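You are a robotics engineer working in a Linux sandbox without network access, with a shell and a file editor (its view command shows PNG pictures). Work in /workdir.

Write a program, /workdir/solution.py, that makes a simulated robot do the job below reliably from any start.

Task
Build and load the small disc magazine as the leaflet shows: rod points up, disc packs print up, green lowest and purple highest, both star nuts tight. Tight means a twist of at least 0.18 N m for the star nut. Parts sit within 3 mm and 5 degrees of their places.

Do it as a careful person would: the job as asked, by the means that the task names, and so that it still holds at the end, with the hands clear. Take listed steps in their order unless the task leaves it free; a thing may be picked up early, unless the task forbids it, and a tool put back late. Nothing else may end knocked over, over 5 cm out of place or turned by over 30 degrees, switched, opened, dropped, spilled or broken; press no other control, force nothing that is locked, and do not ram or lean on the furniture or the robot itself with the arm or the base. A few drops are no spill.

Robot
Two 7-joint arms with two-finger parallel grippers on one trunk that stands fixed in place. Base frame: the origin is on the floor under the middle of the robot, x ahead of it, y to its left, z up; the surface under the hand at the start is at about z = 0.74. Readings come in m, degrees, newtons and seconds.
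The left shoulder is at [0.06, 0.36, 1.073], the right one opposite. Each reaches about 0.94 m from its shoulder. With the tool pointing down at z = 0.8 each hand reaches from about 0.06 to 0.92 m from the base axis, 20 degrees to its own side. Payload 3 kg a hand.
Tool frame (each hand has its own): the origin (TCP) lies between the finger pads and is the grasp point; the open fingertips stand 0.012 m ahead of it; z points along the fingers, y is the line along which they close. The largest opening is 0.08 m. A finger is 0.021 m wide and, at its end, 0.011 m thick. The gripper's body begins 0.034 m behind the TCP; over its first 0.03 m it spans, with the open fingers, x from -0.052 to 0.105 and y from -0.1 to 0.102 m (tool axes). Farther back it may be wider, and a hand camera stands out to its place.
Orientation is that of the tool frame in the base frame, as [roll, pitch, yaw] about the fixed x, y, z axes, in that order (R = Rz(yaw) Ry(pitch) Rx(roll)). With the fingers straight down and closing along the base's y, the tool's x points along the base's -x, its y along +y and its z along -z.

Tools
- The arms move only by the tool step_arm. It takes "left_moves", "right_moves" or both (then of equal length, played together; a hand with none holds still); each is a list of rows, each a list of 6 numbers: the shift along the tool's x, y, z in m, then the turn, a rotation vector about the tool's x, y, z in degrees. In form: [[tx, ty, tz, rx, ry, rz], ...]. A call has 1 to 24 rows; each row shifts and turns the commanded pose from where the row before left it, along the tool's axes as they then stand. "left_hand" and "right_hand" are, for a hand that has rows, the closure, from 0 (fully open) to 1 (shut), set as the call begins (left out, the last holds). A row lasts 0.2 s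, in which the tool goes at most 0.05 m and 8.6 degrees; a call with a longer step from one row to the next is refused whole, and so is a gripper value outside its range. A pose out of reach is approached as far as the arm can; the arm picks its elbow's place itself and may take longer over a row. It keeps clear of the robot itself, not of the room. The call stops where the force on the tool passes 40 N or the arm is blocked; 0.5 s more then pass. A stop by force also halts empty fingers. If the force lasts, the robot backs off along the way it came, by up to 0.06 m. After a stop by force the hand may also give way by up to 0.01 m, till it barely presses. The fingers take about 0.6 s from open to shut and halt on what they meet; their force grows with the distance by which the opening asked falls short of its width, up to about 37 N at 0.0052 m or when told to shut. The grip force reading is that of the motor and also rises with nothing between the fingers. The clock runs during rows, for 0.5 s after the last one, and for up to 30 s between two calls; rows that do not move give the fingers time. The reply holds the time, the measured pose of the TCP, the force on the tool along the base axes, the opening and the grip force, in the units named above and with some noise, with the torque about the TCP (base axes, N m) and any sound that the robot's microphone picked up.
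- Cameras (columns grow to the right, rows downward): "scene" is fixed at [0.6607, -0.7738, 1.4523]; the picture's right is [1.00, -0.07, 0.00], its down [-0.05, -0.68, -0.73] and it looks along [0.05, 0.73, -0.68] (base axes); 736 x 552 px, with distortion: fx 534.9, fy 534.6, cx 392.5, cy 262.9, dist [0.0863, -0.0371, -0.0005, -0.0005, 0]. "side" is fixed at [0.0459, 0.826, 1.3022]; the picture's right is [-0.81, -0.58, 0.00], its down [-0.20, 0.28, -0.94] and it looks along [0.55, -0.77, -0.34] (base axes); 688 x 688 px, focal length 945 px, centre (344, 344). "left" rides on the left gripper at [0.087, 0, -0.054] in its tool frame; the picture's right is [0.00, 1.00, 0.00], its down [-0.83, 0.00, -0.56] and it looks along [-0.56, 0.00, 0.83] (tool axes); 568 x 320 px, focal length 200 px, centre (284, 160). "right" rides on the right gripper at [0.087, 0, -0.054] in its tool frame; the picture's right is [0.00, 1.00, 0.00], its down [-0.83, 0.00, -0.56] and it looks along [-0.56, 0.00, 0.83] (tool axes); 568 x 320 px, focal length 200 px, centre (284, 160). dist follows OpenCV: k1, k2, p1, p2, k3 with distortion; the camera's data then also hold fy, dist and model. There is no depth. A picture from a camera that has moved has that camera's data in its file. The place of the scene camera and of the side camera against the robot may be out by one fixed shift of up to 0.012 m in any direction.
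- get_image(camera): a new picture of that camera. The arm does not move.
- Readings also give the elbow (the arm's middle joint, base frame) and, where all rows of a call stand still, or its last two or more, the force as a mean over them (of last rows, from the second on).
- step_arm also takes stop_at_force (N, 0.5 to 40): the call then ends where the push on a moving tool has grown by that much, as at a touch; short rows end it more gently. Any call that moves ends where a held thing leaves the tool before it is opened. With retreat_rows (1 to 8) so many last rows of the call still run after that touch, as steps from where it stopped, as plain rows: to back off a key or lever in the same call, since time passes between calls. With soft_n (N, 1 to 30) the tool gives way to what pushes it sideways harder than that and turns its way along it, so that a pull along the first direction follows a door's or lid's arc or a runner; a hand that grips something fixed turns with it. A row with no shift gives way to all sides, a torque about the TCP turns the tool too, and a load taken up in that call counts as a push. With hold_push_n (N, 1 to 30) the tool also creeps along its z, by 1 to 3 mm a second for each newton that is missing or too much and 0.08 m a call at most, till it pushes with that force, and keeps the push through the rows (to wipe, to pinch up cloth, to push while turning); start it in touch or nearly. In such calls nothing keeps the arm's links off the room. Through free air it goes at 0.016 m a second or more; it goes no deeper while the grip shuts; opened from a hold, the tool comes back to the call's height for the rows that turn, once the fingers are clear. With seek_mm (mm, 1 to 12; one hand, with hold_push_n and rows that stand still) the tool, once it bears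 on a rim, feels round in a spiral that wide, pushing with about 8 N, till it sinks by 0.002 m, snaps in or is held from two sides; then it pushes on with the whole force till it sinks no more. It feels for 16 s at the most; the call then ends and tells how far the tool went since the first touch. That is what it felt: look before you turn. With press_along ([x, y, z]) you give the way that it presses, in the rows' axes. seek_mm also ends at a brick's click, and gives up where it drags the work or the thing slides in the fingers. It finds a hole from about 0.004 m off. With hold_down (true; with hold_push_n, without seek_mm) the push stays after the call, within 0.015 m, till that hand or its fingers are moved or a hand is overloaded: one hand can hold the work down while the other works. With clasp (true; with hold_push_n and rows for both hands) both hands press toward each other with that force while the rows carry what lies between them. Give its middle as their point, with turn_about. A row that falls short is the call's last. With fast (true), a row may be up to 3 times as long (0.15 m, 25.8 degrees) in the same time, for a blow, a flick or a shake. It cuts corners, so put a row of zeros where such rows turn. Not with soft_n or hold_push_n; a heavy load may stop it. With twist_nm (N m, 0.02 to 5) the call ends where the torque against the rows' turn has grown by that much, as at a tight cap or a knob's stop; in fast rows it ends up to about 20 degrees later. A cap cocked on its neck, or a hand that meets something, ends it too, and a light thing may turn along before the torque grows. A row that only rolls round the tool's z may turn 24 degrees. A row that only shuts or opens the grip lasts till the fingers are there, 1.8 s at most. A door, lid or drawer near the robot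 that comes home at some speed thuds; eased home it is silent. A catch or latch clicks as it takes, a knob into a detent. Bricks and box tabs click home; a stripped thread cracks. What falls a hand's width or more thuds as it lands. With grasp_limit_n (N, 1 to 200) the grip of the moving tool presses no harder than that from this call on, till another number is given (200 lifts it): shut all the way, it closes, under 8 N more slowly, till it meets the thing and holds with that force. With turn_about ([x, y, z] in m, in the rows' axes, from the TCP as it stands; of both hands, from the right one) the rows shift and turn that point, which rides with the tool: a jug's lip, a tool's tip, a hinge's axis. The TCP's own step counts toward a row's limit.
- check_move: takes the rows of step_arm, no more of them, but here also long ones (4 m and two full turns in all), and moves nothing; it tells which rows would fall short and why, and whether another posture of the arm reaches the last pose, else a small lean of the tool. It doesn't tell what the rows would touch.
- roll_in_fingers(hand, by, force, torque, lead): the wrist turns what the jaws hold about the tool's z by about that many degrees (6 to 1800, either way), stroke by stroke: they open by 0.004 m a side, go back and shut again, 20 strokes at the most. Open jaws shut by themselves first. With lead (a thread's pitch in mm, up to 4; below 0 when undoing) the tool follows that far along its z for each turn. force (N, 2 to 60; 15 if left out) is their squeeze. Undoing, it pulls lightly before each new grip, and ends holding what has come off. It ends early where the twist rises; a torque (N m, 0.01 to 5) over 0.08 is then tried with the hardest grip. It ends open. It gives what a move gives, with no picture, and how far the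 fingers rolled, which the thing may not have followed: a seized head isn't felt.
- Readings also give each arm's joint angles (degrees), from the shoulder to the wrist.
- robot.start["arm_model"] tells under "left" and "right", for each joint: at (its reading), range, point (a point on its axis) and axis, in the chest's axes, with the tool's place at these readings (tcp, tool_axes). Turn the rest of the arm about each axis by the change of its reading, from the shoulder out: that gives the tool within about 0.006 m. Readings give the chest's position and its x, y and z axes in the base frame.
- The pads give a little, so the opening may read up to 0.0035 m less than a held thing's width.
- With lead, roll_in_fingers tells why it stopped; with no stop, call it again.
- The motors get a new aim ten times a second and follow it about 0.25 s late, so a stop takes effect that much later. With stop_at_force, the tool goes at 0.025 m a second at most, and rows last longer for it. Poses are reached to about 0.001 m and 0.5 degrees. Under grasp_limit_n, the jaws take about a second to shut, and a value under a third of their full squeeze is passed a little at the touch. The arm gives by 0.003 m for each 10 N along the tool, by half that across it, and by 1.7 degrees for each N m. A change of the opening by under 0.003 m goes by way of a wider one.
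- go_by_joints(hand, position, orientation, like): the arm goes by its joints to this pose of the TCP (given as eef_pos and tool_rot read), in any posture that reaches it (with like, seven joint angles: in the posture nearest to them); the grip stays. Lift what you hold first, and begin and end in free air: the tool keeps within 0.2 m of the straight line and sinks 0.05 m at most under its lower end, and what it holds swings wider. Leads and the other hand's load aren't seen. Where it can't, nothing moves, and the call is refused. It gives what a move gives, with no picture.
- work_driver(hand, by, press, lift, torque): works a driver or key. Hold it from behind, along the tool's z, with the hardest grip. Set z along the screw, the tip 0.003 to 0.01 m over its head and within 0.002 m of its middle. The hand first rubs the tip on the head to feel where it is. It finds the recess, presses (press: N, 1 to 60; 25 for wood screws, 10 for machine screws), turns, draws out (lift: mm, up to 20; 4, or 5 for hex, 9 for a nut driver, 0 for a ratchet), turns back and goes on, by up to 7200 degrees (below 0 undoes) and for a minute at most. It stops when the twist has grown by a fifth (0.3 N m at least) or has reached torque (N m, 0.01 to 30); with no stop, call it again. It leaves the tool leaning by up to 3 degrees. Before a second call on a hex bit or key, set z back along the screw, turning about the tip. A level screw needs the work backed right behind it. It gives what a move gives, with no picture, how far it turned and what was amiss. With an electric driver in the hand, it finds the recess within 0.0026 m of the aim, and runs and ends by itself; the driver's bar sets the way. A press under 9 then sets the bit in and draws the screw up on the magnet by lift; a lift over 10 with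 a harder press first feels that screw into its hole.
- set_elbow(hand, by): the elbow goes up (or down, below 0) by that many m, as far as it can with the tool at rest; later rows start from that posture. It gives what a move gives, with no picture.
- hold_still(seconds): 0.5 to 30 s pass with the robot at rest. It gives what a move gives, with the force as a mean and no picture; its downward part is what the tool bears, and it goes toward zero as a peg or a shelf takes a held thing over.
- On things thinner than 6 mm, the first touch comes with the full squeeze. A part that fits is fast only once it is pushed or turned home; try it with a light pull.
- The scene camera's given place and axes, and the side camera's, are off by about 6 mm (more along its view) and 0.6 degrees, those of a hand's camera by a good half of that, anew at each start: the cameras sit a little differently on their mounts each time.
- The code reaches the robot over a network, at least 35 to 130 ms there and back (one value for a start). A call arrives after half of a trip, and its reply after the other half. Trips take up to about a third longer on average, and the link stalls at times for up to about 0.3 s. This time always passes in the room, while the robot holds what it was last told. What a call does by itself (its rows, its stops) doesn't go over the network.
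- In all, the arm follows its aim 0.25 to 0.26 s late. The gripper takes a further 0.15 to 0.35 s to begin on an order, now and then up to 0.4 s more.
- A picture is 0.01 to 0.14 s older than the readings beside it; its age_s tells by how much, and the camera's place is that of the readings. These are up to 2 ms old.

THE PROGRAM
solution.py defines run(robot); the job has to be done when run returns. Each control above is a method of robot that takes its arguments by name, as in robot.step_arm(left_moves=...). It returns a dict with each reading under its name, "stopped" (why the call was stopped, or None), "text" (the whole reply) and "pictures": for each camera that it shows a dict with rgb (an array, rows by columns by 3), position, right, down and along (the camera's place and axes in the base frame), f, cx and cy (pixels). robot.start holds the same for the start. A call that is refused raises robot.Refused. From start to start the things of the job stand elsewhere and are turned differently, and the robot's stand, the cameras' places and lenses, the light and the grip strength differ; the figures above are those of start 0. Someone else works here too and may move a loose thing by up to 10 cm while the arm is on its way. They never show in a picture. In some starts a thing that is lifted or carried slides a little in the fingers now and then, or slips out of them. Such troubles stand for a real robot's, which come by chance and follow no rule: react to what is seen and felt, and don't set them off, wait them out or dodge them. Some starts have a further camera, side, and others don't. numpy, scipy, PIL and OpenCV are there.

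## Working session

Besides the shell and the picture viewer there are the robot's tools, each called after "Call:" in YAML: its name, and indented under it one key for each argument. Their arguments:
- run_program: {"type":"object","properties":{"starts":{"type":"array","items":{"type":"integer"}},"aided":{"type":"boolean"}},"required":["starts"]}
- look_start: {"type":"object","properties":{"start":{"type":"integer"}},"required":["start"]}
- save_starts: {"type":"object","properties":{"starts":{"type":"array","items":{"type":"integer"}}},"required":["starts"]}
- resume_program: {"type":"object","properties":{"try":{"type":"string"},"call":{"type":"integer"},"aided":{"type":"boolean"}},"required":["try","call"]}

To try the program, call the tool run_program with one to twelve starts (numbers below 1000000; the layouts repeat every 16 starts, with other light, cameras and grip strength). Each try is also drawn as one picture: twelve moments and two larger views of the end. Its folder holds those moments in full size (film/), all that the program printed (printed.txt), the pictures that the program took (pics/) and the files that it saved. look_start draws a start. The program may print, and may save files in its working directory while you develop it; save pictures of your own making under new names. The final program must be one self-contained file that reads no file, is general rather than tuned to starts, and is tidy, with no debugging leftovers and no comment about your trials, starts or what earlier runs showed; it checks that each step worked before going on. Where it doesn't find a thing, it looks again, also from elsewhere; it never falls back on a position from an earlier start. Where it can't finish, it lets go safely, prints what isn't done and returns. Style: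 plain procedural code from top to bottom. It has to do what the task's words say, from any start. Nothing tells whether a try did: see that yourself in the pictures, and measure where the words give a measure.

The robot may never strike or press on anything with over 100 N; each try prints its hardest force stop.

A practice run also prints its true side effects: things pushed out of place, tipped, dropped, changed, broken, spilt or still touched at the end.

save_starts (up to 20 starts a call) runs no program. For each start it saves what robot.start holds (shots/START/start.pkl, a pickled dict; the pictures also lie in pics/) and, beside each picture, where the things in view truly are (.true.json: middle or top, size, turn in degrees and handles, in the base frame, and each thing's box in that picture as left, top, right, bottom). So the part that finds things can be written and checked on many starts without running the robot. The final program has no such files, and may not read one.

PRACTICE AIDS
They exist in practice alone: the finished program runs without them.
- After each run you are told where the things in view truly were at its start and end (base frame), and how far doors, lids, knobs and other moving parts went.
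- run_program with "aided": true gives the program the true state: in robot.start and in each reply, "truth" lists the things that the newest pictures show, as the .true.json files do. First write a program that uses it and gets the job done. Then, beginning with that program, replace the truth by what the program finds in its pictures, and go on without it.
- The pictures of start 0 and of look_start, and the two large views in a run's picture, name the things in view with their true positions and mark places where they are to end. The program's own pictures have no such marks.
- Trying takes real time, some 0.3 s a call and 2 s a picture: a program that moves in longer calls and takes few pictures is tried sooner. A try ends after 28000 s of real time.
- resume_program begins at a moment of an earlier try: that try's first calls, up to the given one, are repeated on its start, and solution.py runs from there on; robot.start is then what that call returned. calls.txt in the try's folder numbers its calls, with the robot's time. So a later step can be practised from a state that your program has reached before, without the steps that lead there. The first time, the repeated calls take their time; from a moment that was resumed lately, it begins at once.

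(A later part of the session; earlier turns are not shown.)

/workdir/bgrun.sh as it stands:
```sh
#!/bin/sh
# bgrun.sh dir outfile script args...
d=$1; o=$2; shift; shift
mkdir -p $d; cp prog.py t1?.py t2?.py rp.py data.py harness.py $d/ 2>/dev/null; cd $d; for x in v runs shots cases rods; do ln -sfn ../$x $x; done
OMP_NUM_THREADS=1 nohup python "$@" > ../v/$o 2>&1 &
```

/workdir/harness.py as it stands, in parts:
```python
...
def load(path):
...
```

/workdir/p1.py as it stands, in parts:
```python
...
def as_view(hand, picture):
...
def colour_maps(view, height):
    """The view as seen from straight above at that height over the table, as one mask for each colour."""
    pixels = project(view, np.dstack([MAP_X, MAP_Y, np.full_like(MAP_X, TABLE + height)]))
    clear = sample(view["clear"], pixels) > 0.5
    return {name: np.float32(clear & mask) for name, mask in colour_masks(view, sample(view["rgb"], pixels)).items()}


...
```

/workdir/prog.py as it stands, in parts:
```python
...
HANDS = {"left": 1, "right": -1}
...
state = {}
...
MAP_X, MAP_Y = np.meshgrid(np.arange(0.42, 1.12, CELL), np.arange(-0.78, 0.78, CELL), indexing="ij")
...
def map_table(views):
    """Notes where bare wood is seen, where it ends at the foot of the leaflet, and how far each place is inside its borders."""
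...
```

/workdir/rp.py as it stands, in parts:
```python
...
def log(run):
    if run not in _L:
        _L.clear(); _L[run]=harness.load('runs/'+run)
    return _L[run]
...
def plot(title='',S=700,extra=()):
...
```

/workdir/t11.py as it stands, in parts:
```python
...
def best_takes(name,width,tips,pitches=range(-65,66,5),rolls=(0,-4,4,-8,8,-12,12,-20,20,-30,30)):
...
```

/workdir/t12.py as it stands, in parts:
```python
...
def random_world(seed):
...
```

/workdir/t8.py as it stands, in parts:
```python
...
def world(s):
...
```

```bash
cd /workdir; cat p2.py; sed -n '/^    found = \[\]$/,/^def hints/p' p4.py
```

```text
# ---------------------------------------------------------------- the room that known things take up

def obstacles(without=()):
    """Rows of x, y, cosine and sine of the turn, half length, half width, corner radius and top for all known things."""
    rows = []
    for name, frame in state["things"].items():
        if name not in without and is_upright(frame):
            rows += [[*carried(frame, [(x, y, 0)])[0, :2], *frame[:2, 0], *np.add(size, 0.0004), frame[2, 3] + top + 0.0007]
                     for x, y, *size, _, top, _ in SHAPES[kind_of(name)]]
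        elif name not in without:
            rows += [[x, y, 1, 0, 0.004, 0.004, 0.004, z + 0.003] for x, y, z in carried(frame, skin(kind_of(name)))]
    return np.array(rows)


def offsets(points, prisms):
    """How far each point (columns) is beside each prism (rows), and how far above its top."""
    x, y, cos, sin, half_x, half_y, radius, top = prisms.T[:, :, None]
    x, y = points[:, 0] - x, points[:, 1] - y
    return outside(cos * x + sin * y, cos * y - sin * x, half_x, half_y, radius), points[:, 2] - top


def distances(points, prisms):
    side, above = offsets(points, prisms)
    return np.where((side > 0) & (above > 0), np.hypot(side, above), np.maximum(side, above))


def stands_on_table(frame):
    return is_upright(frame) and frame[2, 3] < TABLE + 0.001


# ---------------------------------------------------------------- fitting a part's outline to pictures

FREE = np.diag([0.005] * 3 + [0.1] * 3)


def outline(prisms, eye):
    """Rows of point, outward normal, tangent and edge colour for a part seen from eye, in the part's frame."""
    rows = []
    for x, y, half_x, half_y, radius, foot, top, colour in prisms:
        points, normals = rim(half_x, half_y, radius)
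        points = points + (x, y)
        facing = np.sum(normals * (eye[:2] - points), axis=1) > 0
        for height, side, seen in ((foot, -1, eye[2] < foot < top), (top, 1, eye[2] > top)):
            rows += [[*point, height, *normal * seen, side * (not seen), -normal[1], normal[0], 0, *colour]
                     for point, normal in zip(points[facing != seen], normals[facing != seen]) if foot < top or eye[2] > top]
        sight = eye[:2] - (x, y)
        if half_x == radius and top - foot > 0.011 and np.hypot(*sight) > 2 * radius:
            for side in (-1, 1):
                angle = np.arctan2(sight[1], sight[0]) + side * np.arccos(radius / np.hypot(*sight))
                rows += [[x + radius * np.cos(angle), y + radius * np.sin(angle), height, np.cos(angle), np.sin(angle), 0, 0, 0, 1, *colour]
                         for height in np.arange(foot + 0.002, top - 0.001, 0.003)]
    return np.array(rows).reshape(-1, 12)


def seen_outline(name, frame, view):
    """The rows of a part's outline that a view shows. Off the bare table its edges may have any colour, and may be hidden."""
    eye, prisms = lens(view)[0], SHAPES[kind_of(name)]
    local_eye = carried(inv(frame), [eye])[0]
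    if stands_on_table(frame):
        rows = outline([prism for prism in prisms if prism[-1]], local_eye)
    else:
        rows = outline([(*prism[:-1], ANY) for prism in prisms], local_eye)
        ahead = rows[:, :3] + np.multiply.outer((0.002, 0.005, 0.01, 0.02, 0.035), unit(local_eye - rows[:, :3]))
        ahead = ahead.reshape(-1, 3)
        hidden = distances(carried(frame, ahead), obstacles([name])).min(0) < -0.001
        for _, _, half_x, half_y, radius, foot, top, _ in prisms:
            hidden |= (outside(*ahead.T[:2], half_x, half_y, radius) < -0.001) & (ahead[:, 2] > foot) & (ahead[:, 2] < top)
        rows = rows[~hidden.reshape(5, -1).any(0)]
    if kind_of(name) == "rod":
        rows[:, :2] *= np.interp(rows[:, 2:3], *ROD_TAPER)
    return rows[sample(view["clear"], project(view, carried(frame, rows[None, :, :3])))[0] > 0.5] if len(rows) else rows


def edge_profiles(name, frame, view, span):
    """Outline points, their pixels, the ways across the outline, and the edge strength up to span pixels from it.
    The gleam along the middle of a rod does not count as an edge."""
    rows = seen_outline(name, frame, view)
    if len(rows) < 8:
        return None
    pixels = project(view, carried(frame, rows[:, :3]))
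    outward, along = (project(view, carried(frame, rows[:, :3] + 1e-4 * rows[:, k:k + 3])) - pixels for k in (3, 6))
    across = unit(along[:, ::-1] * (-1, 1))
    across *= np.sign(np.sum(across * outward, axis=1, keepdims=True))
    steps = np.arange(-4 * span - 2, 4 * span + 3) / 4
    colours = sample(view["rgb"], pixels[:, None] + across[:, None] * steps[:, None], cv2.INTER_CUBIC)
    colours *= 100 / np.exp(view["wood"].mean())
    inner, outer = colours[:, :-4], colours[:, 4:]
    if kind_of(name) == "rod":
        inner = inner * np.minimum(np.maximum(outer.mean(-1), 60) / (inner.mean(-1) + 1e-6), 1)[..., None]
    change = inner - outer
    any_change = 1.4 * norm(change - 0.88 * change.mean(-1, keepdims=True), axis=-1)
    strength = np.where(rows[:, 9:].any(1)[:, None], np.sum(change * rows[:, None, 9:], -1), any_change)
    return rows[:, :3], pixels, across, strength


def matches(name, frame, view, span):
    """The edges found near the outline: view, part points, pixels, ways across and the share of points that lie on one."""
    profiles = edge_profiles(name, frame, view, span)
    if profiles is None:
        return view, np.zeros((0, 3)), np.zeros((0, 2)), np.zeros((0, 2)), 0.0
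    points, pixels, across, strength = profiles
    peak = np.clip(strength.argmax(1), 1, strength.shape[1] - 2)
    before, top, after = (strength[np.arange(len(peak)), peak + k] for k in (-1, 0, 1))
    offset = (peak + 0.5 * (before - after) / np.minimum(before - 2 * top + after, -1e-6)) / 4 - span
    good = (top > 2.5) & (top >= before) & (top >= after)
    return view, points[good], (pixels + across * offset[:, None])[good], across[good], np.mean(good & (np.abs(offset) < 1.2))


def level_evidence(name, frame, view):
    """How strong the edges are at those parts of the outline that tell a part's height."""
    profiles = edge_profiles(name, frame, view, 1)
    if profiles is None:
        return 0.0
    points, _, across, strength = profiles
    weights = np.sum(unit(project(view, carried(shifted(frame, -0.001 * UP), points)) - profiles[1]) * across, 1) ** 2
    return weights @ np.sqrt(np.clip(strength.max(1), 0, 20)) / max(weights.sum(), 1)


def slopes(view, points, across, pivot):
    """How far edge points move across the outline, in pixels, for each shift and turn about the pivot."""
    pixels = project(view, points)
    shift = np.stack([np.sum((project(view, points + 1e-5 * axis) - pixels) * across, 1) / 1e-5 for axis in np.eye(3)], axis=1)
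    return np.c_[shift, np.cross(points - pivot, shift)]


def displaced(frames, twists):
    """Frames shifted, and turned about their origins, by twists in metres and radians."""
    moved = rotated(np.degrees(twists[..., 3:])) @ shifted(frames, -frames[..., :3, 3])
    return shifted(moved, frames[..., :3, 3] + twists[..., :3])


def adjust(frame, sights, freedom, hands=()):
    """Moves the frame along the twists in freedom, and the camera mounts of the given hands, onto the matched edges."""
    spread = np.array([0.005] * 3 + [0.008] * 3 + [0.003])
    for _ in range(5):
        design, misses = [], []
        for view, points, found, across, _ in sights:
            points = carried(frame, points)
            pixels = project(view, points)
            eye, axes, _ = lens(view)
            seen = slopes(view, points, across, eye)
            mount = np.c_[-seen[:, :3] @ axes, -seen[:, 3:] @ axes, np.sum((pixels - view["centre"]) * across, 1)] * spread
            design.append(np.hstack([slopes(view, points, across, frame[:3, 3]) @ freedom.T]
                                    + [mount * (view["hand"] == hand) for hand in hands]))
            misses.append(np.sum((found - pixels) * across, 1))
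        design, misses = np.vstack(design), np.concatenate(misses)
        if not len(misses):
            break
        weighted = design.T / (0.25 + misses ** 2 * min(1, 0.25 / np.median(misses ** 2 + 1e-6)))
        so_far = np.concatenate([np.zeros(len(freedom))] + [state["mounts"][hand] / spread for hand in hands])
        step = np.linalg.solve(weighted @ design + np.eye(len(so_far)), weighted @ misses - so_far)
        frame = displaced(frame, step[:len(freedom)] @ freedom)
        for hand, change in zip(hands, step[len(freedom):].reshape(-1, 7)):
            state["mounts"][hand] += change * spread
    return frame


def is_round(name):
    return kind_of(name) not in ("base", "block", "ring")


def level_freedom(name, frame):
    """The ways in which a part can move without changing its height or tilt, as twists of a likely size."""
    return np.diag([0.01, 0.01, 0, 0, 0, 0.0 if is_round(name) and is_upright(frame) else 0.1])[[0, 1, 5]]


def fit(name, frame, view, search=0.6):
    """The frame near the given one at which the part's outline lies on edges, and the share of it that does."""
    span, freedom = 14, level_freedom(name, frame)
    profiles = edge_profiles(name, frame, view, span)
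    if profiles is None:
        return frame, 0.0
    points, _, across, strength = profiles
    strength = np.sqrt(np.clip(cv2.blur(np.float32(strength), (5, 1)), 0, 30))
    strength[:, [0, -1]] = 0
    steps = np.linspace(-search, search, 25)
    trials = np.stack(np.meshgrid(steps, steps, steps[::3] * freedom[2].any()), -1).reshape(-1, 3) @ freedom
    moves = np.clip(trials @ slopes(view, carried(frame, points), across, frame[:3, 3]).T, -span, span)
    frame = displaced(frame, trials[strength[np.arange(len(points)), np.int32(4 * (moves + span) + 0.5)].sum(1).argmax()])
    frame = fit_all(name, frame, [view], freedom)
    return frame, support_of(name, frame, [view])


def fit_all(name, frame, views, freedom):
    """The frame moved, along the twists in freedom, onto the edges close by in all the views."""
    for span in (3, 2, 2):
        frame = adjust(frame, [matches(name, frame, view, span) for view in views], freedom)
    return frame


def support_of(name, frame, views):
    return np.mean([matches(name, frame, view, 2)[-1] for view in views])
    found = []
    for middle in middles[np.argsort(-scores)]:
        if all(norm((middle - other)[:3, 3]) > 0.008 or abs(middle[:3, 2] @ other[:3, 2]) < 0.96 for other in found):
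            found.append(middle)
    return [middle @ inv(middle_of(kind)) for middle in found[:4]]


def standing_rod(views, place):
    """The likeliest frame near a place of a rod that stands on the table. It mirrors the wood there, so only its edges tell."""
    spots = np.mgrid[-0.07:0.07:0.002, -0.07:0.07:0.002, :1].reshape(3, -1).T + (*place[:2], TABLE)
    frames = shifted(np.eye(4), spots[distances(spots, obstacles()).min(0) > 0.004])
    return frames[likeness("rod", frames @ middle_of("rod"), views, 1.5, 0).argmax()]


def print_shown(frame, view):
    """Above zero if the face of a pack that a view shows is as the frame has it: printed on top, blank below."""
    toward = unit(lens(view)[0] - frame[:3, 3]) @ frame[:3, 2]
    x, y = np.mgrid[-0.013:0.013:14j, -0.013:0.013:14j]
    pixels = project(view, carried(frame, np.dstack([x, y, np.full_like(x, 0.015 * (toward > 0))])))
    return toward * np.mean(sample(view["clear"], pixels) * (colour_masks(view, sample(view["rgb"], pixels))["grey"] - 0.05))


def end_evidence(name, frame, views):
    """How strong the edges are at the two ends of a rod's outline."""
    profiles = filter(None, (edge_profiles(name, frame, view, 0) for view in views))
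    strengths = np.concatenate([[0]] + [strength[np.abs(points[:, 2] - 0.053) > 0.041, 0] for points, _, _, strength in profiles])
    return np.sqrt(strengths.clip(0, 20)).mean()


def refined(name, frame, views, freedom):
    """The frame fitted to the edges in the views, with the right end up."""
    kind = kind_of(name)
    frame = fit_all(name, frame, views, freedom)
    ends = [frame, turned_over(kind, frame)]
    if kind in PACKS:
        return max(ends, key=lambda end: sum(print_shown(end, view) for view in views))
    if kind in ("plate", "ring") or (kind == "rod" and abs(frame[2, 2]) > 0.9):
        return max(ends, key=lambda end: end[2, 2])
    slides, evidence = (np.arange(-0.03, 0.0301, 0.002), end_evidence) if kind == "rod" else (np.arange(-0.003, 0.0031, 0.001), support_of)
    for index, end in enumerate(ends):
        slid = end @ shifted(np.eye(4), np.outer(slides, UP))
        scores = [evidence(name, frame, views) for frame in slid] - 200 * intrusion(kind, slid @ middle_of(kind))
        ends[index] = fit_all(name, slid[scores.argmax()], views, freedom)
    print("DBG ends", name, [round(evidence(name, end, views), 2) for end in ends])
    return max(ends, key=lambda end: evidence(name, end, views))


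def at_rest(kind, frame, ground=TABLE):
    """The frame tipped onto the nearest side and set on the ground at that height."""
    tilt = np.degrees(np.arccos(np.clip(frame[2, 2], -1, 1)))
    tip = np.radians(90 * round(tilt / 90) - tilt) * unit(np.cross(UP, frame[:3, 2]))
    frame = displaced(frame @ middle_of(kind), np.r_[0, 0, 0, tip]) @ inv(middle_of(kind))
    return shifted(frame, (ground - carried(frame, skin(kind))[:, 2].min()) * UP)


def ground_under(kind, frame):
    """The height of the highest thing under a part."""
    prisms = obstacles()
    side, above = offsets(carried(frame, skin(kind)), prisms)
    return (prisms[((side < -0.002) & (above > 0)).any(1), -1] - 0.0007).max(initial=TABLE)


def likeliest(name, hand, views, place, guesses):
    """The frame near a place that the views support best, and that support. Seats and level rests are preferred."""
    kind, views = kind_of(name), [without_known(view) for view in views]
    homes = list(seats(kind, hand).values()) + ([block_hole(name)] if kind == "rod" else [])
    finds = [(support_of(name, home, views) + 0.1, home) for home in homes]
    roughs = likely_frames(kind, views, (*place[:2] - 0.11, TABLE), (*place[:2] + 0.11, TABLE + 0.14))
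    for rough in guesses + roughs + ([standing_rod(views, place)] if kind == "rod" else []):
        free = refined(name, rough, views, FREE)
        ground = ground_under(kind, free)
        level = at_rest(kind, free, ground)
        level = at_rest(kind, refined(name, level, views, level_freedom(name, level)), ground)
        finds += [(support_of(name, frame, views) + bonus - 50 * intrusion(kind, frame[None] @ middle_of(kind))[0], frame)
                  for frame, bonus in ((free, 0), (level, 0.05))]
    print("DBG supports", name, np.round([find[0] for find in finds], 2))
    return max(finds, key=lambda find: find[0])


def hints(name, views):
```

```bash
cd /workdir; for f in t11 t12 t13 t14 t15 t16 t18; do echo "== $f: $(head -1 $f.py | cut -c1-150)"; done; cat t11.py | head -50; cat v/r2.txt | cut -c1-200 | head -20; grep -c STUCK v/r*.txt; wc -l v/r*.txt
```

```text
== t11: from t10 import *
== t12: from t10 import *
== t13: from t10 import *
== t14: from t10 import *
== t15: from t11 import *
== t16: import numpy as np,os
== t18: """draw carry routes for rods"""
from t10 import *
def upto(s,n=12):
    world(s)
    try:
        for step in range(n):persist(do_step,step)
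    except Stuck as e:print(s,e)
def culprit(hand,tool,width,name):
    balls=arm_balls(hand,tool,width);res=[]
    for n in state['things']:
        if n==name:continue
        d=(distances(balls,obstacles(set(state['things'])-{n}))-balls[:,3]).min(0);res.append((d.min(),n,d.argmin()))
    g=leaflet_gap(balls);res.append((g.min(),'leaflet',g.argmin()))
    d,n,i=min(res);nb=2*len(FINGER)
    return round(float(d)*1000,1),n,'finger' if i<nb else BODY[i-nb].round(3).tolist() if i<nb+len(BODY) else 'arm%d'%(i-nb-len(BODY))
def best_takes(name,width,tips,pitches=range(-65,66,5),rolls=(0,-4,4,-8,8,-12,12,-20,20,-30,30)):
    kind=kind_of(name);F=state['things'][name];prisms=obstacles([name]);res=[]
    for hand in HANDS:
      for pitch in pitches:
        a=np.radians(abs(pitch))
        for roll in rolls:
          tools=turns_of(kind,F)@grip_frame(0,tips+.012*np.cos(a)+.0105*np.sin(a),pitch)@turn('x',roll)
          poses=as_poses(hand,tools);sp=spare_reach(hand,tools);w=np.abs(HANDS[hand]*(poses[:,5]-bearing(hand,poses))+45)
          for i in np.flatnonzero((sp>0)&(w<155)):
            res.append((room(hand,tools[i],width,prisms),hand,pitch,roll,round(poses[i,5]),round(w[i]),round(sp[i]*1000),tools[i]))
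    res.sort(key=lambda r:-r[0]);print(name,width,tips,F[:2,3],'base',state['things']['base'][:2,3],len(res))
    for roll in (0,4,8,12,20,30):
      for r in [r for r in res if abs(r[3])==roll][:2]:print('  ',r[1:7],culprit(r[1],r[7],width,name))
if __name__=='__main__':
    world(10);best_takes('cylinder',.016,.0385);best_takes('cylinder',.034,.026)
    upto(4,9);print({k:v[:2,3] for k,v in state['things'].items()});best_takes('nut 1',.038,.006);best_takes('nut 1',0,.017)
0 23 SHIFT cylinder:l e2.4 l15 y-30>l15 y-50 to [0.62 0.33]; SHIFT green:r e2.9 l15 y26>l15 y49 to [ 0.75 -0.36]; SHIFT nut 1:r e3.0 l10 y10>l10 y49 to [ 0.61 -0.38]
1 41 SHIFT plate:l e2.5 l25 y-32>l25 y-70 to [0.62 0.02]; SHIFT ring:r e2.5 l0 y8>l0 y60 to [ 0.65 -0.19]; SHIFT nut 1:r e3.2 l0 y37>l0 y70 to [ 0.68 -0.03]; SHIFT nut 2:r e2.4 l20 y25>l20 y90 to [0.6
2 8 SHIFT nut 1:r e3.0 l10 y55>l10 y70 to [ 0.62 -0.12]
3 10 SHIFT green:r e2.3 l25 y6>l25 y49 to [ 0.62 -0.33]; SHIFT nut 1:l e2.8 l10 y-31>l10 y-90 to [ 0.62 -0.19]
4 34 STUCK There is no way to take the plate.
5 11 SHIFT nut 1:l e3.0 l0 y-9>l0 y-50 to [0.62 0.3 ]; SHIFT nut 2:l e2.3 l20 y-21>l20 y-90 to [ 0.62 -0.18]
6 27 SHIFT plate:r e2.0 l25 y44>l25 y90 to [0.65 0.21]; SHIFT nut 1:r e2.6 l20 y-7>l20 y90 to [0.63 0.21]; SHIFT nut 2:r e3.0 l10 y30>l10 y90 to [0.62 0.12]
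7 11 rod 1:l e1.4 l35 y-36>l35 y-75
8 11 SHIFT nut 2:r e2.0 l40 y157>l40 y30 to [ 0.68 -0.48]
9 61 SHIFT cylinder:l e3.2 l0 y-51>l0 y-70 to [0.62 0.12]; SHIFT plate:l e3.2 l0 y-59>l0 y-70 to [0.62 0.14]; DRAG ring 0 [-0.   -0.09  0.  ] [ 2. -6. 15.]; DRAG green 0.08 [-0.   -0.06  0.  ] [ -7. -
10 7 SHIFT green:r e2.3 l5 y176>l5 y50 to [ 0.78 -0.27]
11 15 SHIFT cylinder:l e2.5 l30 y-23>l30 y-90 to [ 0.6  -0.18]
12 22 SHIFT cylinder:l e2.4 l35 y-1>l35 y-90 to [ 0.62 -0.2 ]; SHIFT nut 2:r e2.7 l20 y19>l20 y70 to [ 0.6  -0.06]
13 25 SHIFT cylinder:l e2.4 l35 y-20>l35 y-90 to [ 0.62 -0.18]; SHIFT red:r e1.6 l35 y176>l35 y70 to [ 0.61 -0.18]; SHIFT nut 2:r e3.2 l0 y15>l0 y90 to [0.62 0.14]
14 108 SHIFT rod 4:l e2.9 l15 y-47>l15 y-50 to [0.65 0.29]; SHIFT rod 3:l e3.1 l5 y-37>l5 y-90 to [ 0.62 -0.15]; SHIFT cylinder:l e1.4 l25 y-4>l25 y-70 to [0.6  0.02]; SHIFT plate:r e2.0 l25 y25>l25 y
15 7 SHIFT nut 2:r e3.2 l0 y60>l0 y70 to [ 0.62 -0.12]
16 29 SHIFT plate:l e0.8 l20 y-190>l20 y-50 to [0.63 0.3 ]; DRAG green 0.08 [-0.   -0.09  0.  ] [-12. -29. 150.]; SHIFT green:r e2.3 l25 y27>l25 y90 to [0.62 0.23]
17 63 DRAG cylinder 0 [ 0.05 -0.03  0.  ] [  1.  -0. -90.]; DRAG cylinder 0 [0.02 0.03 0.  ] [  1.  -0. -90.]; STUCK There is no way to take the cylinder.
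18 40 SHIFT cylinder:r e2.5 l30 y30>l30 y90 to [0.62 0.21]; SHIFT plate:r e1.6 l35 y187>l35 y70 to [ 0.61 -0.09]; SHIFT nut 1:r e3.2 l0 y38>l0 y70 to [ 0.62 -0.12]
19 10 SHIFT green:r e2.9 l10 y16>l10 y50 to [ 0.78 -0.33]; SHIFT nut 1:r e2.2 l20 y11>l20 y90 to [0.62 0.14]
v/r1.txt:6
v/r2.txt:3
v/r3.txt:1
   40 v/r1.txt
   48 v/r2.txt
   12 v/r3.txt
  100 total
```

```bash
cd /workdir; cat > x.py <<'E'
from rp import *
import glob,os,re
for d in sorted(glob.glob('runs/02[678]_*')):
    run=os.path.basename(d)
    try:L=log(run)
    except Exception as e: print(run,'nolog');continue
    seen={}
    for name,a,r in L:
        for t in r.get('truth') or []:
            if t['name']=='guide rod' and abs(t['centre'][0]-.73)<.021 and abs(t['centre'][2]-.801)<.004 and (t['tilt']<6 or t['tilt']>170): seen[(round(t['centre'][0],2),round(t['centre'][1],2))]=t['tilt']
    n=sum('handover' in l or ' True t' in l for l in open(d+'/dbg.txt'))
    print(run,n,sorted(set(seen.values())))
E
python x.py | tr '\n' ';'
```

```text
026_start128 3 [0];026_start129 0 [];026_start130 0 [0];026_start131 3 [0];026_start132 5 [0];026_start133 1 [0, 179];026_start134 4 [0];026_start135 2 [180];026_start136 4 [0];026_start137 4 [0];026_start138 2 [0];026_start139 0 [];027_start140 4 [0];027_start141 1 [0, 1];027_start142 2 [0];027_start143 1 [];027_start144 2 [0];027_start145 2 [0];027_start146 0 [0];027_start147 0 [0];027_start148 0 [0];027_start149 0 [0];027_start150 0 [];027_start151 0 [0];028_start140 9 [0];028_start143 2 [0];028_start144 2 [0];028_start145 2 [0];028_start150 1 [0, 1];028_start152 8 [0];028_start153 nolog;028_start154 2 [0];028_start155 0 [0, 1];028_start156 1 [0];028_start157 1 [0, 2];028_start158 nolog;
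```

```bash
cd /workdir; cat t12.py; cat v/r3.txt | cut -c1-250
```

```text
from t10 import *
RANGE={'block':(.71,.85,.08,.42),'ring':(.62,.9,-.54,-.03),'green':(.57,.92,-.35,0),'red':(.56,.93,-.4,.22),'purple':(.58,.9,-.53,.05),'plate':(.56,.9,-.1,.36),'cylinder':(.56,.94,-.2,.32),'nut':(.58,.92,-.54,.26)}
def foot(n,F):
    x,y,hx,hy,r=SHAPES[kind_of(n)][0][:5];p=rim(hx,hy,r)[0];p=np.c_[p,np.zeros(len(p))];return carried(F,np.vstack([p,p/2]))
def random_world(seed):
    rng=np.random.default_rng(seed);s=seed%16;world(s);B=state['things']['base'];state['things']={'base':B}
    for n in LOOSE:
        k=kind_of(n);x0,x1,y0,y1=RANGE[k]
        while True:
            F=upright(rng.uniform(x0,x1),rng.uniform(y0,y1),TABLE,rng.uniform(-125,-50) if k=='block' else rng.uniform(0,180));p=foot(n,F)
            th=state['things']
            if np.hypot(F[0,3]-.06,abs(F[1,3])-.36)>.885 or p[:,0].min()<.54:continue
            if (np.interp(p[:,1],MAP_Y[0],state['far edge'])-p[:,0]).min()<.04:continue
            if distances(p,obstacles(set(th)-{'base'})).min()<.004:continue
            if len(th)>1 and distances(p,obstacles(['base'])).min()<.025:continue
            note(n,F);break
    bare=np.minimum(MAP_X-.53,state['far edge'][None]-MAP_X);bare=np.minimum(bare,.6-np.abs(MAP_Y))
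    d=distances(np.c_[MAP_X.ravel(),MAP_Y.ravel(),np.full(MAP_X.size,TABLE)],obstacles()).min(0).reshape(MAP_X.shape)
    state['bare']=np.maximum(np.minimum(bare,d-.005),0)
if __name__=='__main__':
  for s in range(int(sys.argv[1]),int(sys.argv[2])):
    random_world(s);t0=time.time();out.clear()
    try:
        for step in range(12):persist(do_step,step)
    except Stuck as e:out.append('STUCK %s'%e)
    print(s,round(time.time()-t0),'; '.join(out),flush=True)
11 0 on27 [0.04 0.12] [-0.8 -0.6] 109 SHIFT rod 3:l e3.2 l0 y-60>l0 y-50 to [0.71 0.38]; SHIFT rod 4:l e3.2 l0 y-60>l0 y-70 to [0.6  0.21]; SHIFT nut 2:l e-0.8 l31 y-206>l30 y-130 to [0.61 0.09]; rod 2:l e-0.1 l12 y-143>l0 y90 HO
12 2 on27 [0.01 0.13] [ 0.9 -0.4] 14 DRAG rod 2 0.08 [-0.09  0.02  0.  ] [ 14. -42.  75.]; rod 2:l e1.4 l4 y-26>l0 y45 HO
13 3 on17 [0.05 0.02] [ 0.4 -0.9] 53 STUCK There is no way to take the rod.
14 0 on27 [0.08 0.15] [ 0.8 -0.6] 3 rod 1:l e0.1 l38 y-45>l0 y90 HO
15 3 on15 [-0.    0.11] [-0.2 -0.9] 1 rod 4:l e1.5 l6 y-100>l0 y135 HO
16 2 flat [0.05 0.16] [-0.3 -0.9] 12 SWEEP rod 3 0 [-0.09  0.05  0.  ] [ -7.  -7. -15.]; rod 3:l e1.6 l0 y-109>l0 y44 HO
17 2 on23 [0.01 0.18] [-0.9  0.2] 1 rod 4:l e0.3 l11 y-189>l20 y54 HO
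18 3 on17 [0.02 0.1 ] [-0.1 -0.9] 1 rod 2:l e1.5 l8 y-94>l0 y135 HO
19 2 on27 [0.04 0.05] [ 0.2 -1. ] 2 rod 3:l e0.5 l22 y-80>l0 y44 HO
20 3 on24 [0.02 0.22] [ 0.9 -0.1] 1 rod 2:l e0.5 l15 y1>l0 y135 HO
21 1 on17 [0.05 0.06] [-0.2 -0.9] 5 rod 3:l e-0.0 l20 y-106>l0 y74 HO
22 3 on27 [0.08 0.14] [0.8 0.5] 1 rod 4:l e0.3 l22 y31>l0 y135 HO
```

```bash
cd /workdir; ./bgrun.sh bg1 s1.txt t12.py 0 60; ./bgrun.sh bg s2.txt t12.py 60 120; sleep 570; cat v/s1.txt v/s2.txt | grep -c .; grep -h STUCK v/s1.txt v/s2.txt | cut -c1-500
```

```text
72
17 155 DRAG cylinder 0 [ 0.05 -0.03  0.  ] [  0.  -0. -90.]; DRAG cylinder 0 [0.02 0.03 0.  ] [  0.  -0. -90.]; DRAG cylinder 0 [ 0.01 -0.03  0.  ] [  0.  -0. -90.]; DRAG cylinder 0 [ 0.01 -0.03  0.  ] [  0.  -0. -90.]; DRAG cylinder 0 [0.02 0.03 0.  ] [  0.  -0. -90.]; DRAG cylinder 0 [-0.03  0.05  0.  ] [  0.  -0. -90.]; DRAG cylinder 0 [-0.01  0.03  0.  ] [ 0. -0. 75.]; DRAG cylinder 0 [ 0.03 -0.02  0.  ] [ 0. -0. 75.]; DRAG cylinder 0 [0.03 0.01 0.  ] [ 0. -0. 75.]; DRAG cylinder 0 [-0.02 -0
```

```bash
cd /workdir; sleep 575; cat v/s1.txt v/s2.txt | grep -c .; grep -h STUCK v/s1.txt v/s2.txt | cut -c1-500
```

```text
120
17 155 DRAG cylinder 0 [ 0.05 -0.03  0.  ] [  0.  -0. -90.]; DRAG cylinder 0 [0.02 0.03 0.  ] [  0.  -0. -90.]; DRAG cylinder 0 [ 0.01 -0.03  0.  ] [  0.  -0. -90.]; DRAG cylinder 0 [ 0.01 -0.03  0.  ] [  0.  -0. -90.]; DRAG cylinder 0 [0.02 0.03 0.  ] [  0.  -0. -90.]; DRAG cylinder 0 [-0.03  0.05  0.  ] [  0.  -0. -90.]; DRAG cylinder 0 [-0.01  0.03  0.  ] [ 0. -0. 75.]; DRAG cylinder 0 [ 0.03 -0.02  0.  ] [ 0. -0. 75.]; DRAG cylinder 0 [0.03 0.01 0.  ] [ 0. -0. 75.]; DRAG cylinder 0 [-0.02 -0
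```

```bash
cd /workdir; sleep 420; cat v/s1.txt v/s2.txt | grep -c .; grep -h STUCK v/s1.txt v/s2.txt | cut -c1-500; grep -h -o -E "(DRAG|SWEEP) [a-z]*" v/s1.txt v/s2.txt | sort | uniq -c
```

```text
120
17 155 DRAG cylinder 0 [ 0.05 -0.03  0.  ] [  0.  -0. -90.]; DRAG cylinder 0 [0.02 0.03 0.  ] [  0.  -0. -90.]; DRAG cylinder 0 [ 0.01 -0.03  0.  ] [  0.  -0. -90.]; DRAG cylinder 0 [ 0.01 -0.03  0.  ] [  0.  -0. -90.]; DRAG cylinder 0 [0.02 0.03 0.  ] [  0.  -0. -90.]; DRAG cylinder 0 [-0.03  0.05  0.  ] [  0.  -0. -90.]; DRAG cylinder 0 [-0.01  0.03  0.  ] [ 0. -0. 75.]; DRAG cylinder 0 [ 0.03 -0.02  0.  ] [ 0. -0. 75.]; DRAG cylinder 0 [0.03 0.01 0.  ] [ 0. -0. 75.]; DRAG cylinder 0 [-0.02 -0
     20 DRAG cylinder
      3 DRAG green
      2 DRAG nut
      2 DRAG plate
      1 DRAG purple
      2 DRAG red
      7 DRAG ring
```

```bash
cd /workdir; cat > x.py <<'E'
import t12,t11,rp
from t12 import *
random_world(17)
cv2.imwrite('v/a.png',rp.plot('17'))
print({k:v[:2,3].round(3).tolist() for k,v in state['things'].items()})
t11.best_takes('cylinder',.016,.0385)
E
python x.py
```

```text
{'base': [0.73, 0.17], 'block': [0.828, 0.135], 'rod 4': [0.837, 0.066], 'rod 3': [0.831, 0.112], 'rod 1': [0.82, 0.203], 'rod 2': [0.826, 0.158], 'ring': [0.723, -0.43], 'green': [0.72, -0.136], 'red': [0.566, -0.242], 'purple': [0.607, 0.049], 'plate': [0.573, 0.161], 'cylinder': [0.563, -0.107], 'nut 1': [0.649, -0.253], 'nut 2': [0.661, -0.013]}
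cylinder 0.016 0.0385 [ 0.5626 -0.1069] base [0.73 0.17] 33302
   ('left', -35, 0, -185, 97, 6) (24.3, 'green', [0.104, 0.008, -0.054, 0.006])
   ('left', -35, 0, -180, 92, 13) (26.0, 'green', [0.104, 0.008, -0.054, 0.006])
   ('left', -35, -4, -194, 106, 2) (23.9, 'green', [0.104, -0.008, -0.054, 0.006])
   ('left', -35, -4, -189, 101, 8) (24.5, 'green', [0.104, 0.0, -0.054, 0.006])
   ('left', -35, -8, -198, 110, 2) (23.6, 'green', [0.104, -0.008, -0.054, 0.006])
   ('left', -35, -8, -193, 105, 9) (23.6, 'green', [0.104, -0.008, -0.054, 0.006])
   ('left', -35, -12, -202, 114, 1) (24.1, 'green', [0.104, -0.008, -0.054, 0.006])
   ('left', -35, -12, -197, 109, 8) (22.7, 'green', [0.104, -0.008, -0.054, 0.006])
   ('left', -35, -20, -204, 116, 2) (23.4, 'green', [0.104, -0.008, -0.054, 0.006])
   ('left', -35, -20, -199, 111, 11) (21.3, 'green', [0.104, -0.008, -0.054, 0.006])
   ('left', -30, -30, -217, 129, 0) (20.4, 'nut 2', [0.024, -0.093, -0.041, 0.007])
   ('left', -30, -30, -202, 114, 30) (20.1, 'nut 2', [0.024, -0.093, -0.041, 0.007])
```

View /workdir/v/a.png

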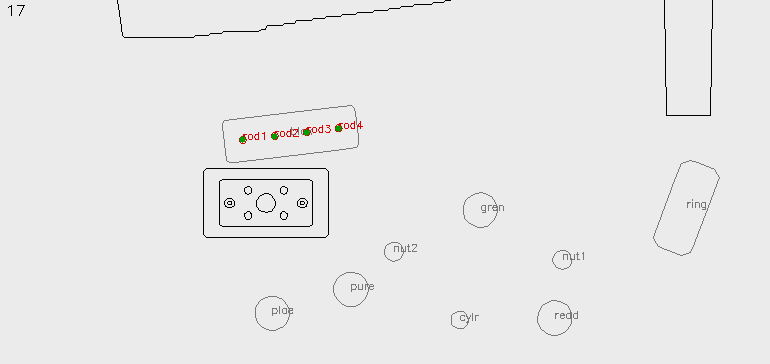

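```bash
cd /workdir; cat > x.py <<'E'
import t12,t11,rp
from t12 import *
ims=[]
for s in range(16):
    world(s); im=rp.plot(str(s),S=380); ims.append(im)
cv2.imwrite('v/a.png',np.vstack([np.hstack(ims[i:i+3]+[np.zeros_like(ims[0])]*(3-len(ims[i:i+3]))) for i in range(0,16,3)]))
E
python x.py
```

```text
(no output)
```

View /workdir/v/a.png

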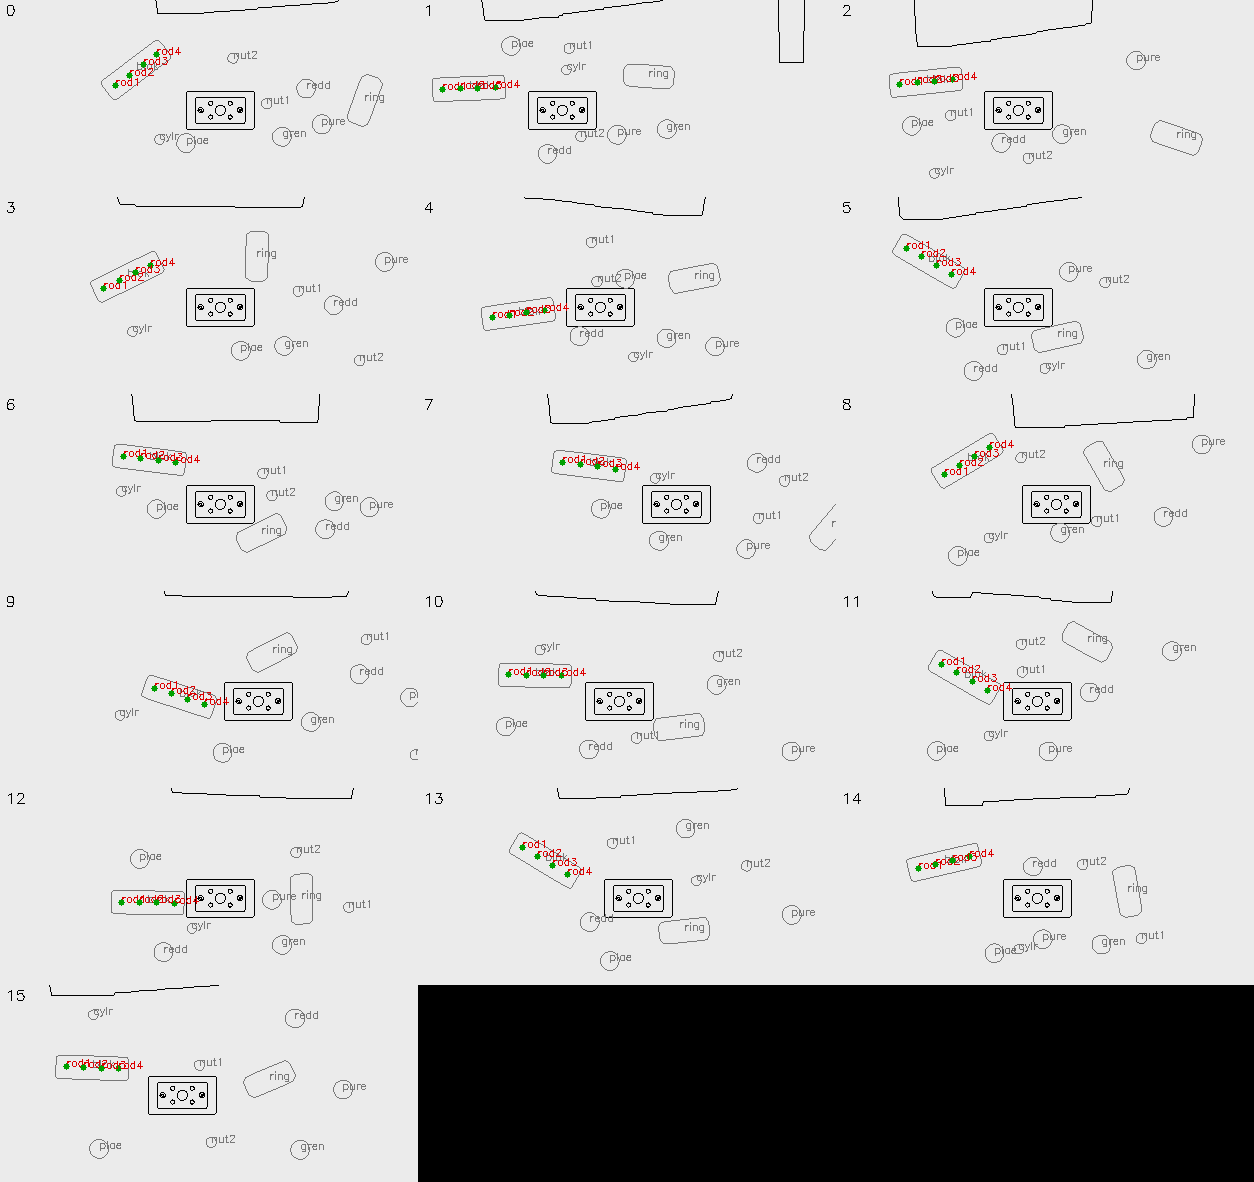

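```bash
cd /workdir; cat > x.py <<'E'
from rp import *
import os,pickle
def first(run):
    out=[]
    with open('runs/%s/log.pkl'%run,'rb') as f:
        while sum(o[0]=='get_image' for o in out)<4: out.append(pickle.load(f))
    return out
bad=[]
for d in sorted(glob.glob('runs/0[12]*_start*')):
    run=os.path.basename(d)
    try:L=first(run)
    except Exception: continue
    state.clear();state.update(robot=types.SimpleNamespace(start=L[0][2]),mounts={});V=[];raw=[]
    for n,kw,r in L:
        if 'left_eef_pos' in r: state['reading']=r
        if n=='get_image' and kw['camera'] in HANDS: V.append(as_view(kw['camera'],r['pictures'][kw['camera']]));raw.append(r['pictures'][kw['camera']]['rgb'])
    if len(V)<4 or abs(V[0]['position'][1]-.4)>.02: continue
    map_table(V);e=state['far edge'];y=MAP_Y[0];m=(e<1.06)&(abs(y)<.66)
    segs=np.flatnonzero(np.diff(np.r_[0,m,0])).reshape(-1,2)
    s=[(round(y[a],2),round(y[b-1],2),round(e[a:b].min(),2)) for a,b in segs]
    flag=len(s)!=1 or s[0][1]-s[0][0]>.56 or s[0][2]<.88
    if flag: print(run,[tuple(map(float,x)) for x in s]);bad.append((run,V,raw))
    else: print('.',end='')
pickle.dump(bad,open('/tmp/bad.pkl','wb'))
E
python x.py
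```

```text
.012_start1 [(-0.46, -0.4, 0.86), (-0.09, 0.38, 0.97)]
012_start2 [(-0.12, 0.34, 0.9), (0.64, 0.66, 0.85)]
.012_start4 [(-0.2, 0.27, 0.97), (0.63, 0.66, 0.85)]
...013_start10 [(-0.24, 0.24, 0.98), (0.59, 0.65, 0.81)]
013_start11 [(-0.17, 0.29, 0.99), (0.58, 0.64, 0.81)]
........014_start4 [(-0.57, -0.51, 0.98), (-0.21, 0.26, 0.97)]
...018_start34 [(-0.57, -0.51, 1.06), (-0.12, 0.32, 0.9)]
.......020_start52 [(-0.57, -0.51, 0.99), (-0.21, 0.27, 0.97)]
...023_start82 [(-0.56, -0.5, 1.05), (-0.12, 0.31, 0.9), (0.63, 0.66, 0.89)]
023_start85 [(-0.57, -0.51, 0.99), (-0.09, 0.38, 0.96)]
....026_start129 [(-0.47, -0.4, 0.89), (-0.09, 0.38, 0.98)]
026_start130 [(-0.57, -0.51, 1.05), (-0.12, 0.31, 0.9)]
...........027_start142 [(-0.62, -0.56, 1.04), (-0.22, 0.27, 0.98)]
027_start143 [(-0.57, -0.51, 1.06), (-0.06, 0.41, 0.99)]
027_start144 [(-0.66, -0.6, 1.05), (-0.34, 0.14, 0.98)]
........028_start143 [(-0.57, -0.51, 1.05), (-0.06, 0.41, 1.0)]
........
```

```bash
cd /workdir; cat > x.py <<'E'
from rp import *
bad=pickle.load(open('/tmp/bad.pkl','rb'));ims=[]
state['mounts']={}
for run,V,raw in bad:
    if run in('012_start1','026_start129','013_start10'):
        k=0 if run=='013_start10' else 2
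        maps=[colour_maps(v,0.) for v in V]
        wood=np.max([cv2.morphologyEx(m["wood"], cv2.MORPH_OPEN, np.ones((5, 5), np.uint8)) for m in maps], axis=0);seen=np.max([sum(m.values()) for m in maps],axis=0)
        im=np.uint8(np.dstack([wood,wood,seen])*255)[::-1,::-1]
        ims.append(np.hstack([raw[k][...,::-1],cv2.resize(im,(712,320))]))
cv2.imwrite('v/a.png',np.vstack(ims))
E
python x.py
```

```text
(no output)
```

View /workdir/v/a.png

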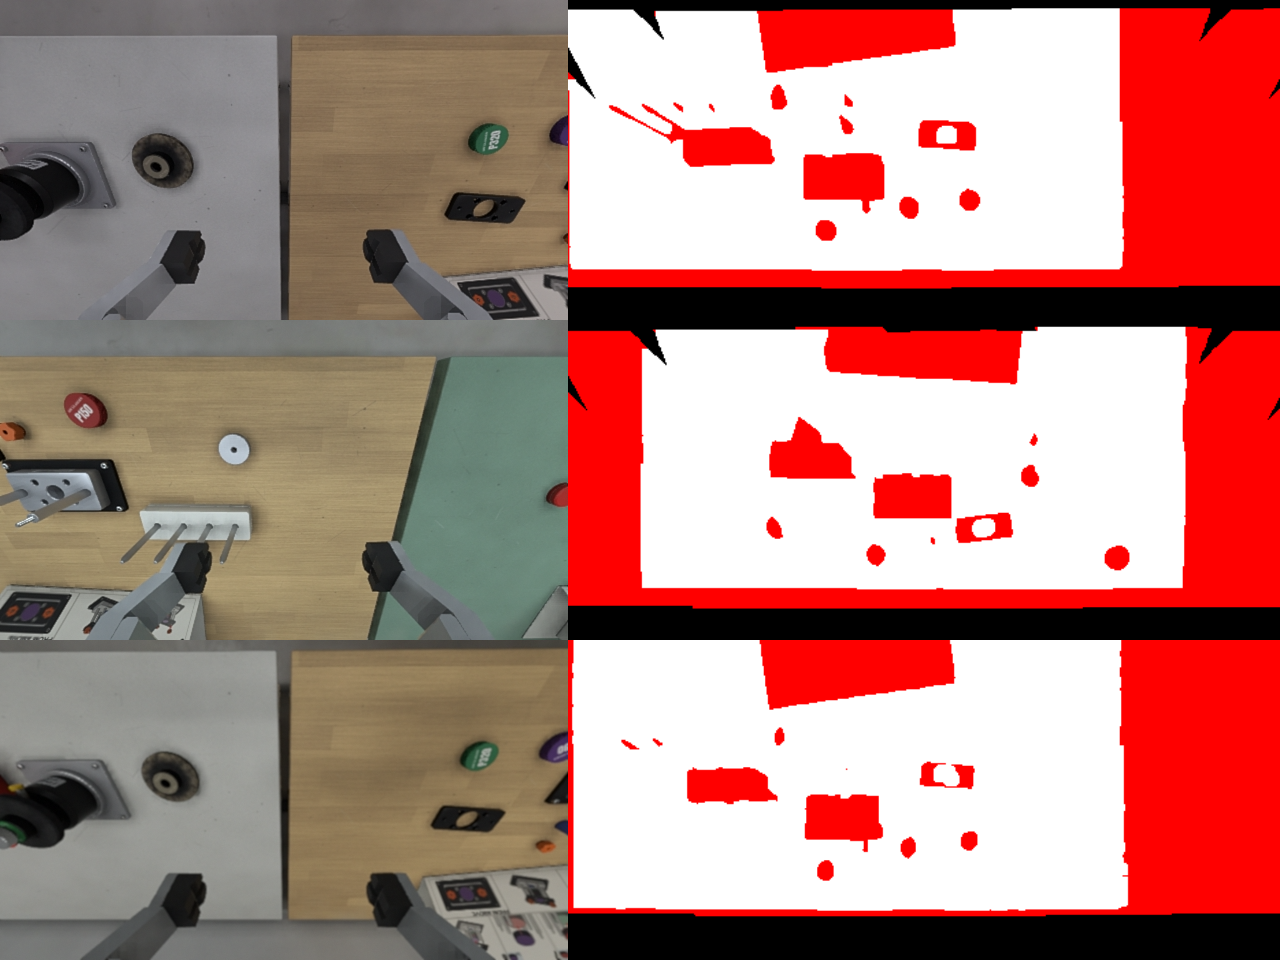

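```bash
cd /workdir; ls; wc -l p?.py prog.py; cat mk.sh final.sh; cat x.py | head -60
```

```text
__pycache__
ba0.py
bg
bg1
bgrun.sh
c1.py
c2.py
c3.py
c4.py
c5.py
c6.py
c7.py
cases
cases.py
data.py
dev.py
dev_solution.py
devlib.py
ed.py
exp1.py
exp2.py
exp3.py
exp4.py
exp5.py
final.py
final.sh
geo.py
h1.py
h2.py
h3.py
handviz.py
harness.py
lost.py
mk.sh
mkheld.py
mkrods.py
modes.json
motion.py
moved.py
old
ortho.py
p1.py
p2.py
p3.py
p4.py
p5.py
p6.py
pics
pp.py
prog.py
prog_v1.py
rods
rp.py
runs
safe_v1.py
safe_v2.py
sheet.py
shots
showlog.py
shw.py
sl.py
slides.py
slides2.py
solution.py
start0
t.py
t1.py
t10.py
t11.py
t12.py
t13.py
t14.py
t15.py
t16.py
t17.py
t18.py
t19.py
t2.py
t20.py
t3.py
t4.py
t5.py
t6.py
t7.py
t8.py
t9.py
tab.py
touches.py
v
viz.py
x.py
   339 p1.py
   194 p2.py
   285 p3.py
   347 p4.py
   322 p5.py
   289 p6.py
     7 pp.py
  1776 prog.py
  3559 total
#!/bin/sh
cd /workdir; cat p[0-9].py > prog.py
#!/bin/sh
cd /workdir; ./mk.sh; grep -v 'print("DBG' prog.py > final.py; python -m py_compile final.py && cp final.py solution.py; wc -l solution.py; grep -c DBG solution.py
from rp import *
bad=pickle.load(open('/tmp/bad.pkl','rb'));ims=[]
state['mounts']={}
for run,V,raw in bad:
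    if run in('012_start1','026_start129','013_start10'):
        k=0 if run=='013_start10' else 2
        maps=[colour_maps(v,0.) for v in V]
        wood=np.max([cv2.morphologyEx(m["wood"], cv2.MORPH_OPEN, np.ones((5, 5), np.uint8)) for m in maps], axis=0);seen=np.max([sum(m.values()) for m in maps],axis=0)
        im=np.uint8(np.dstack([wood,wood,seen])*255)[::-1,::-1]
        ims.append(np.hstack([raw[k][...,::-1],cv2.resize(im,(712,320))]))
cv2.imwrite('v/a.png',np.vstack(ims))
```

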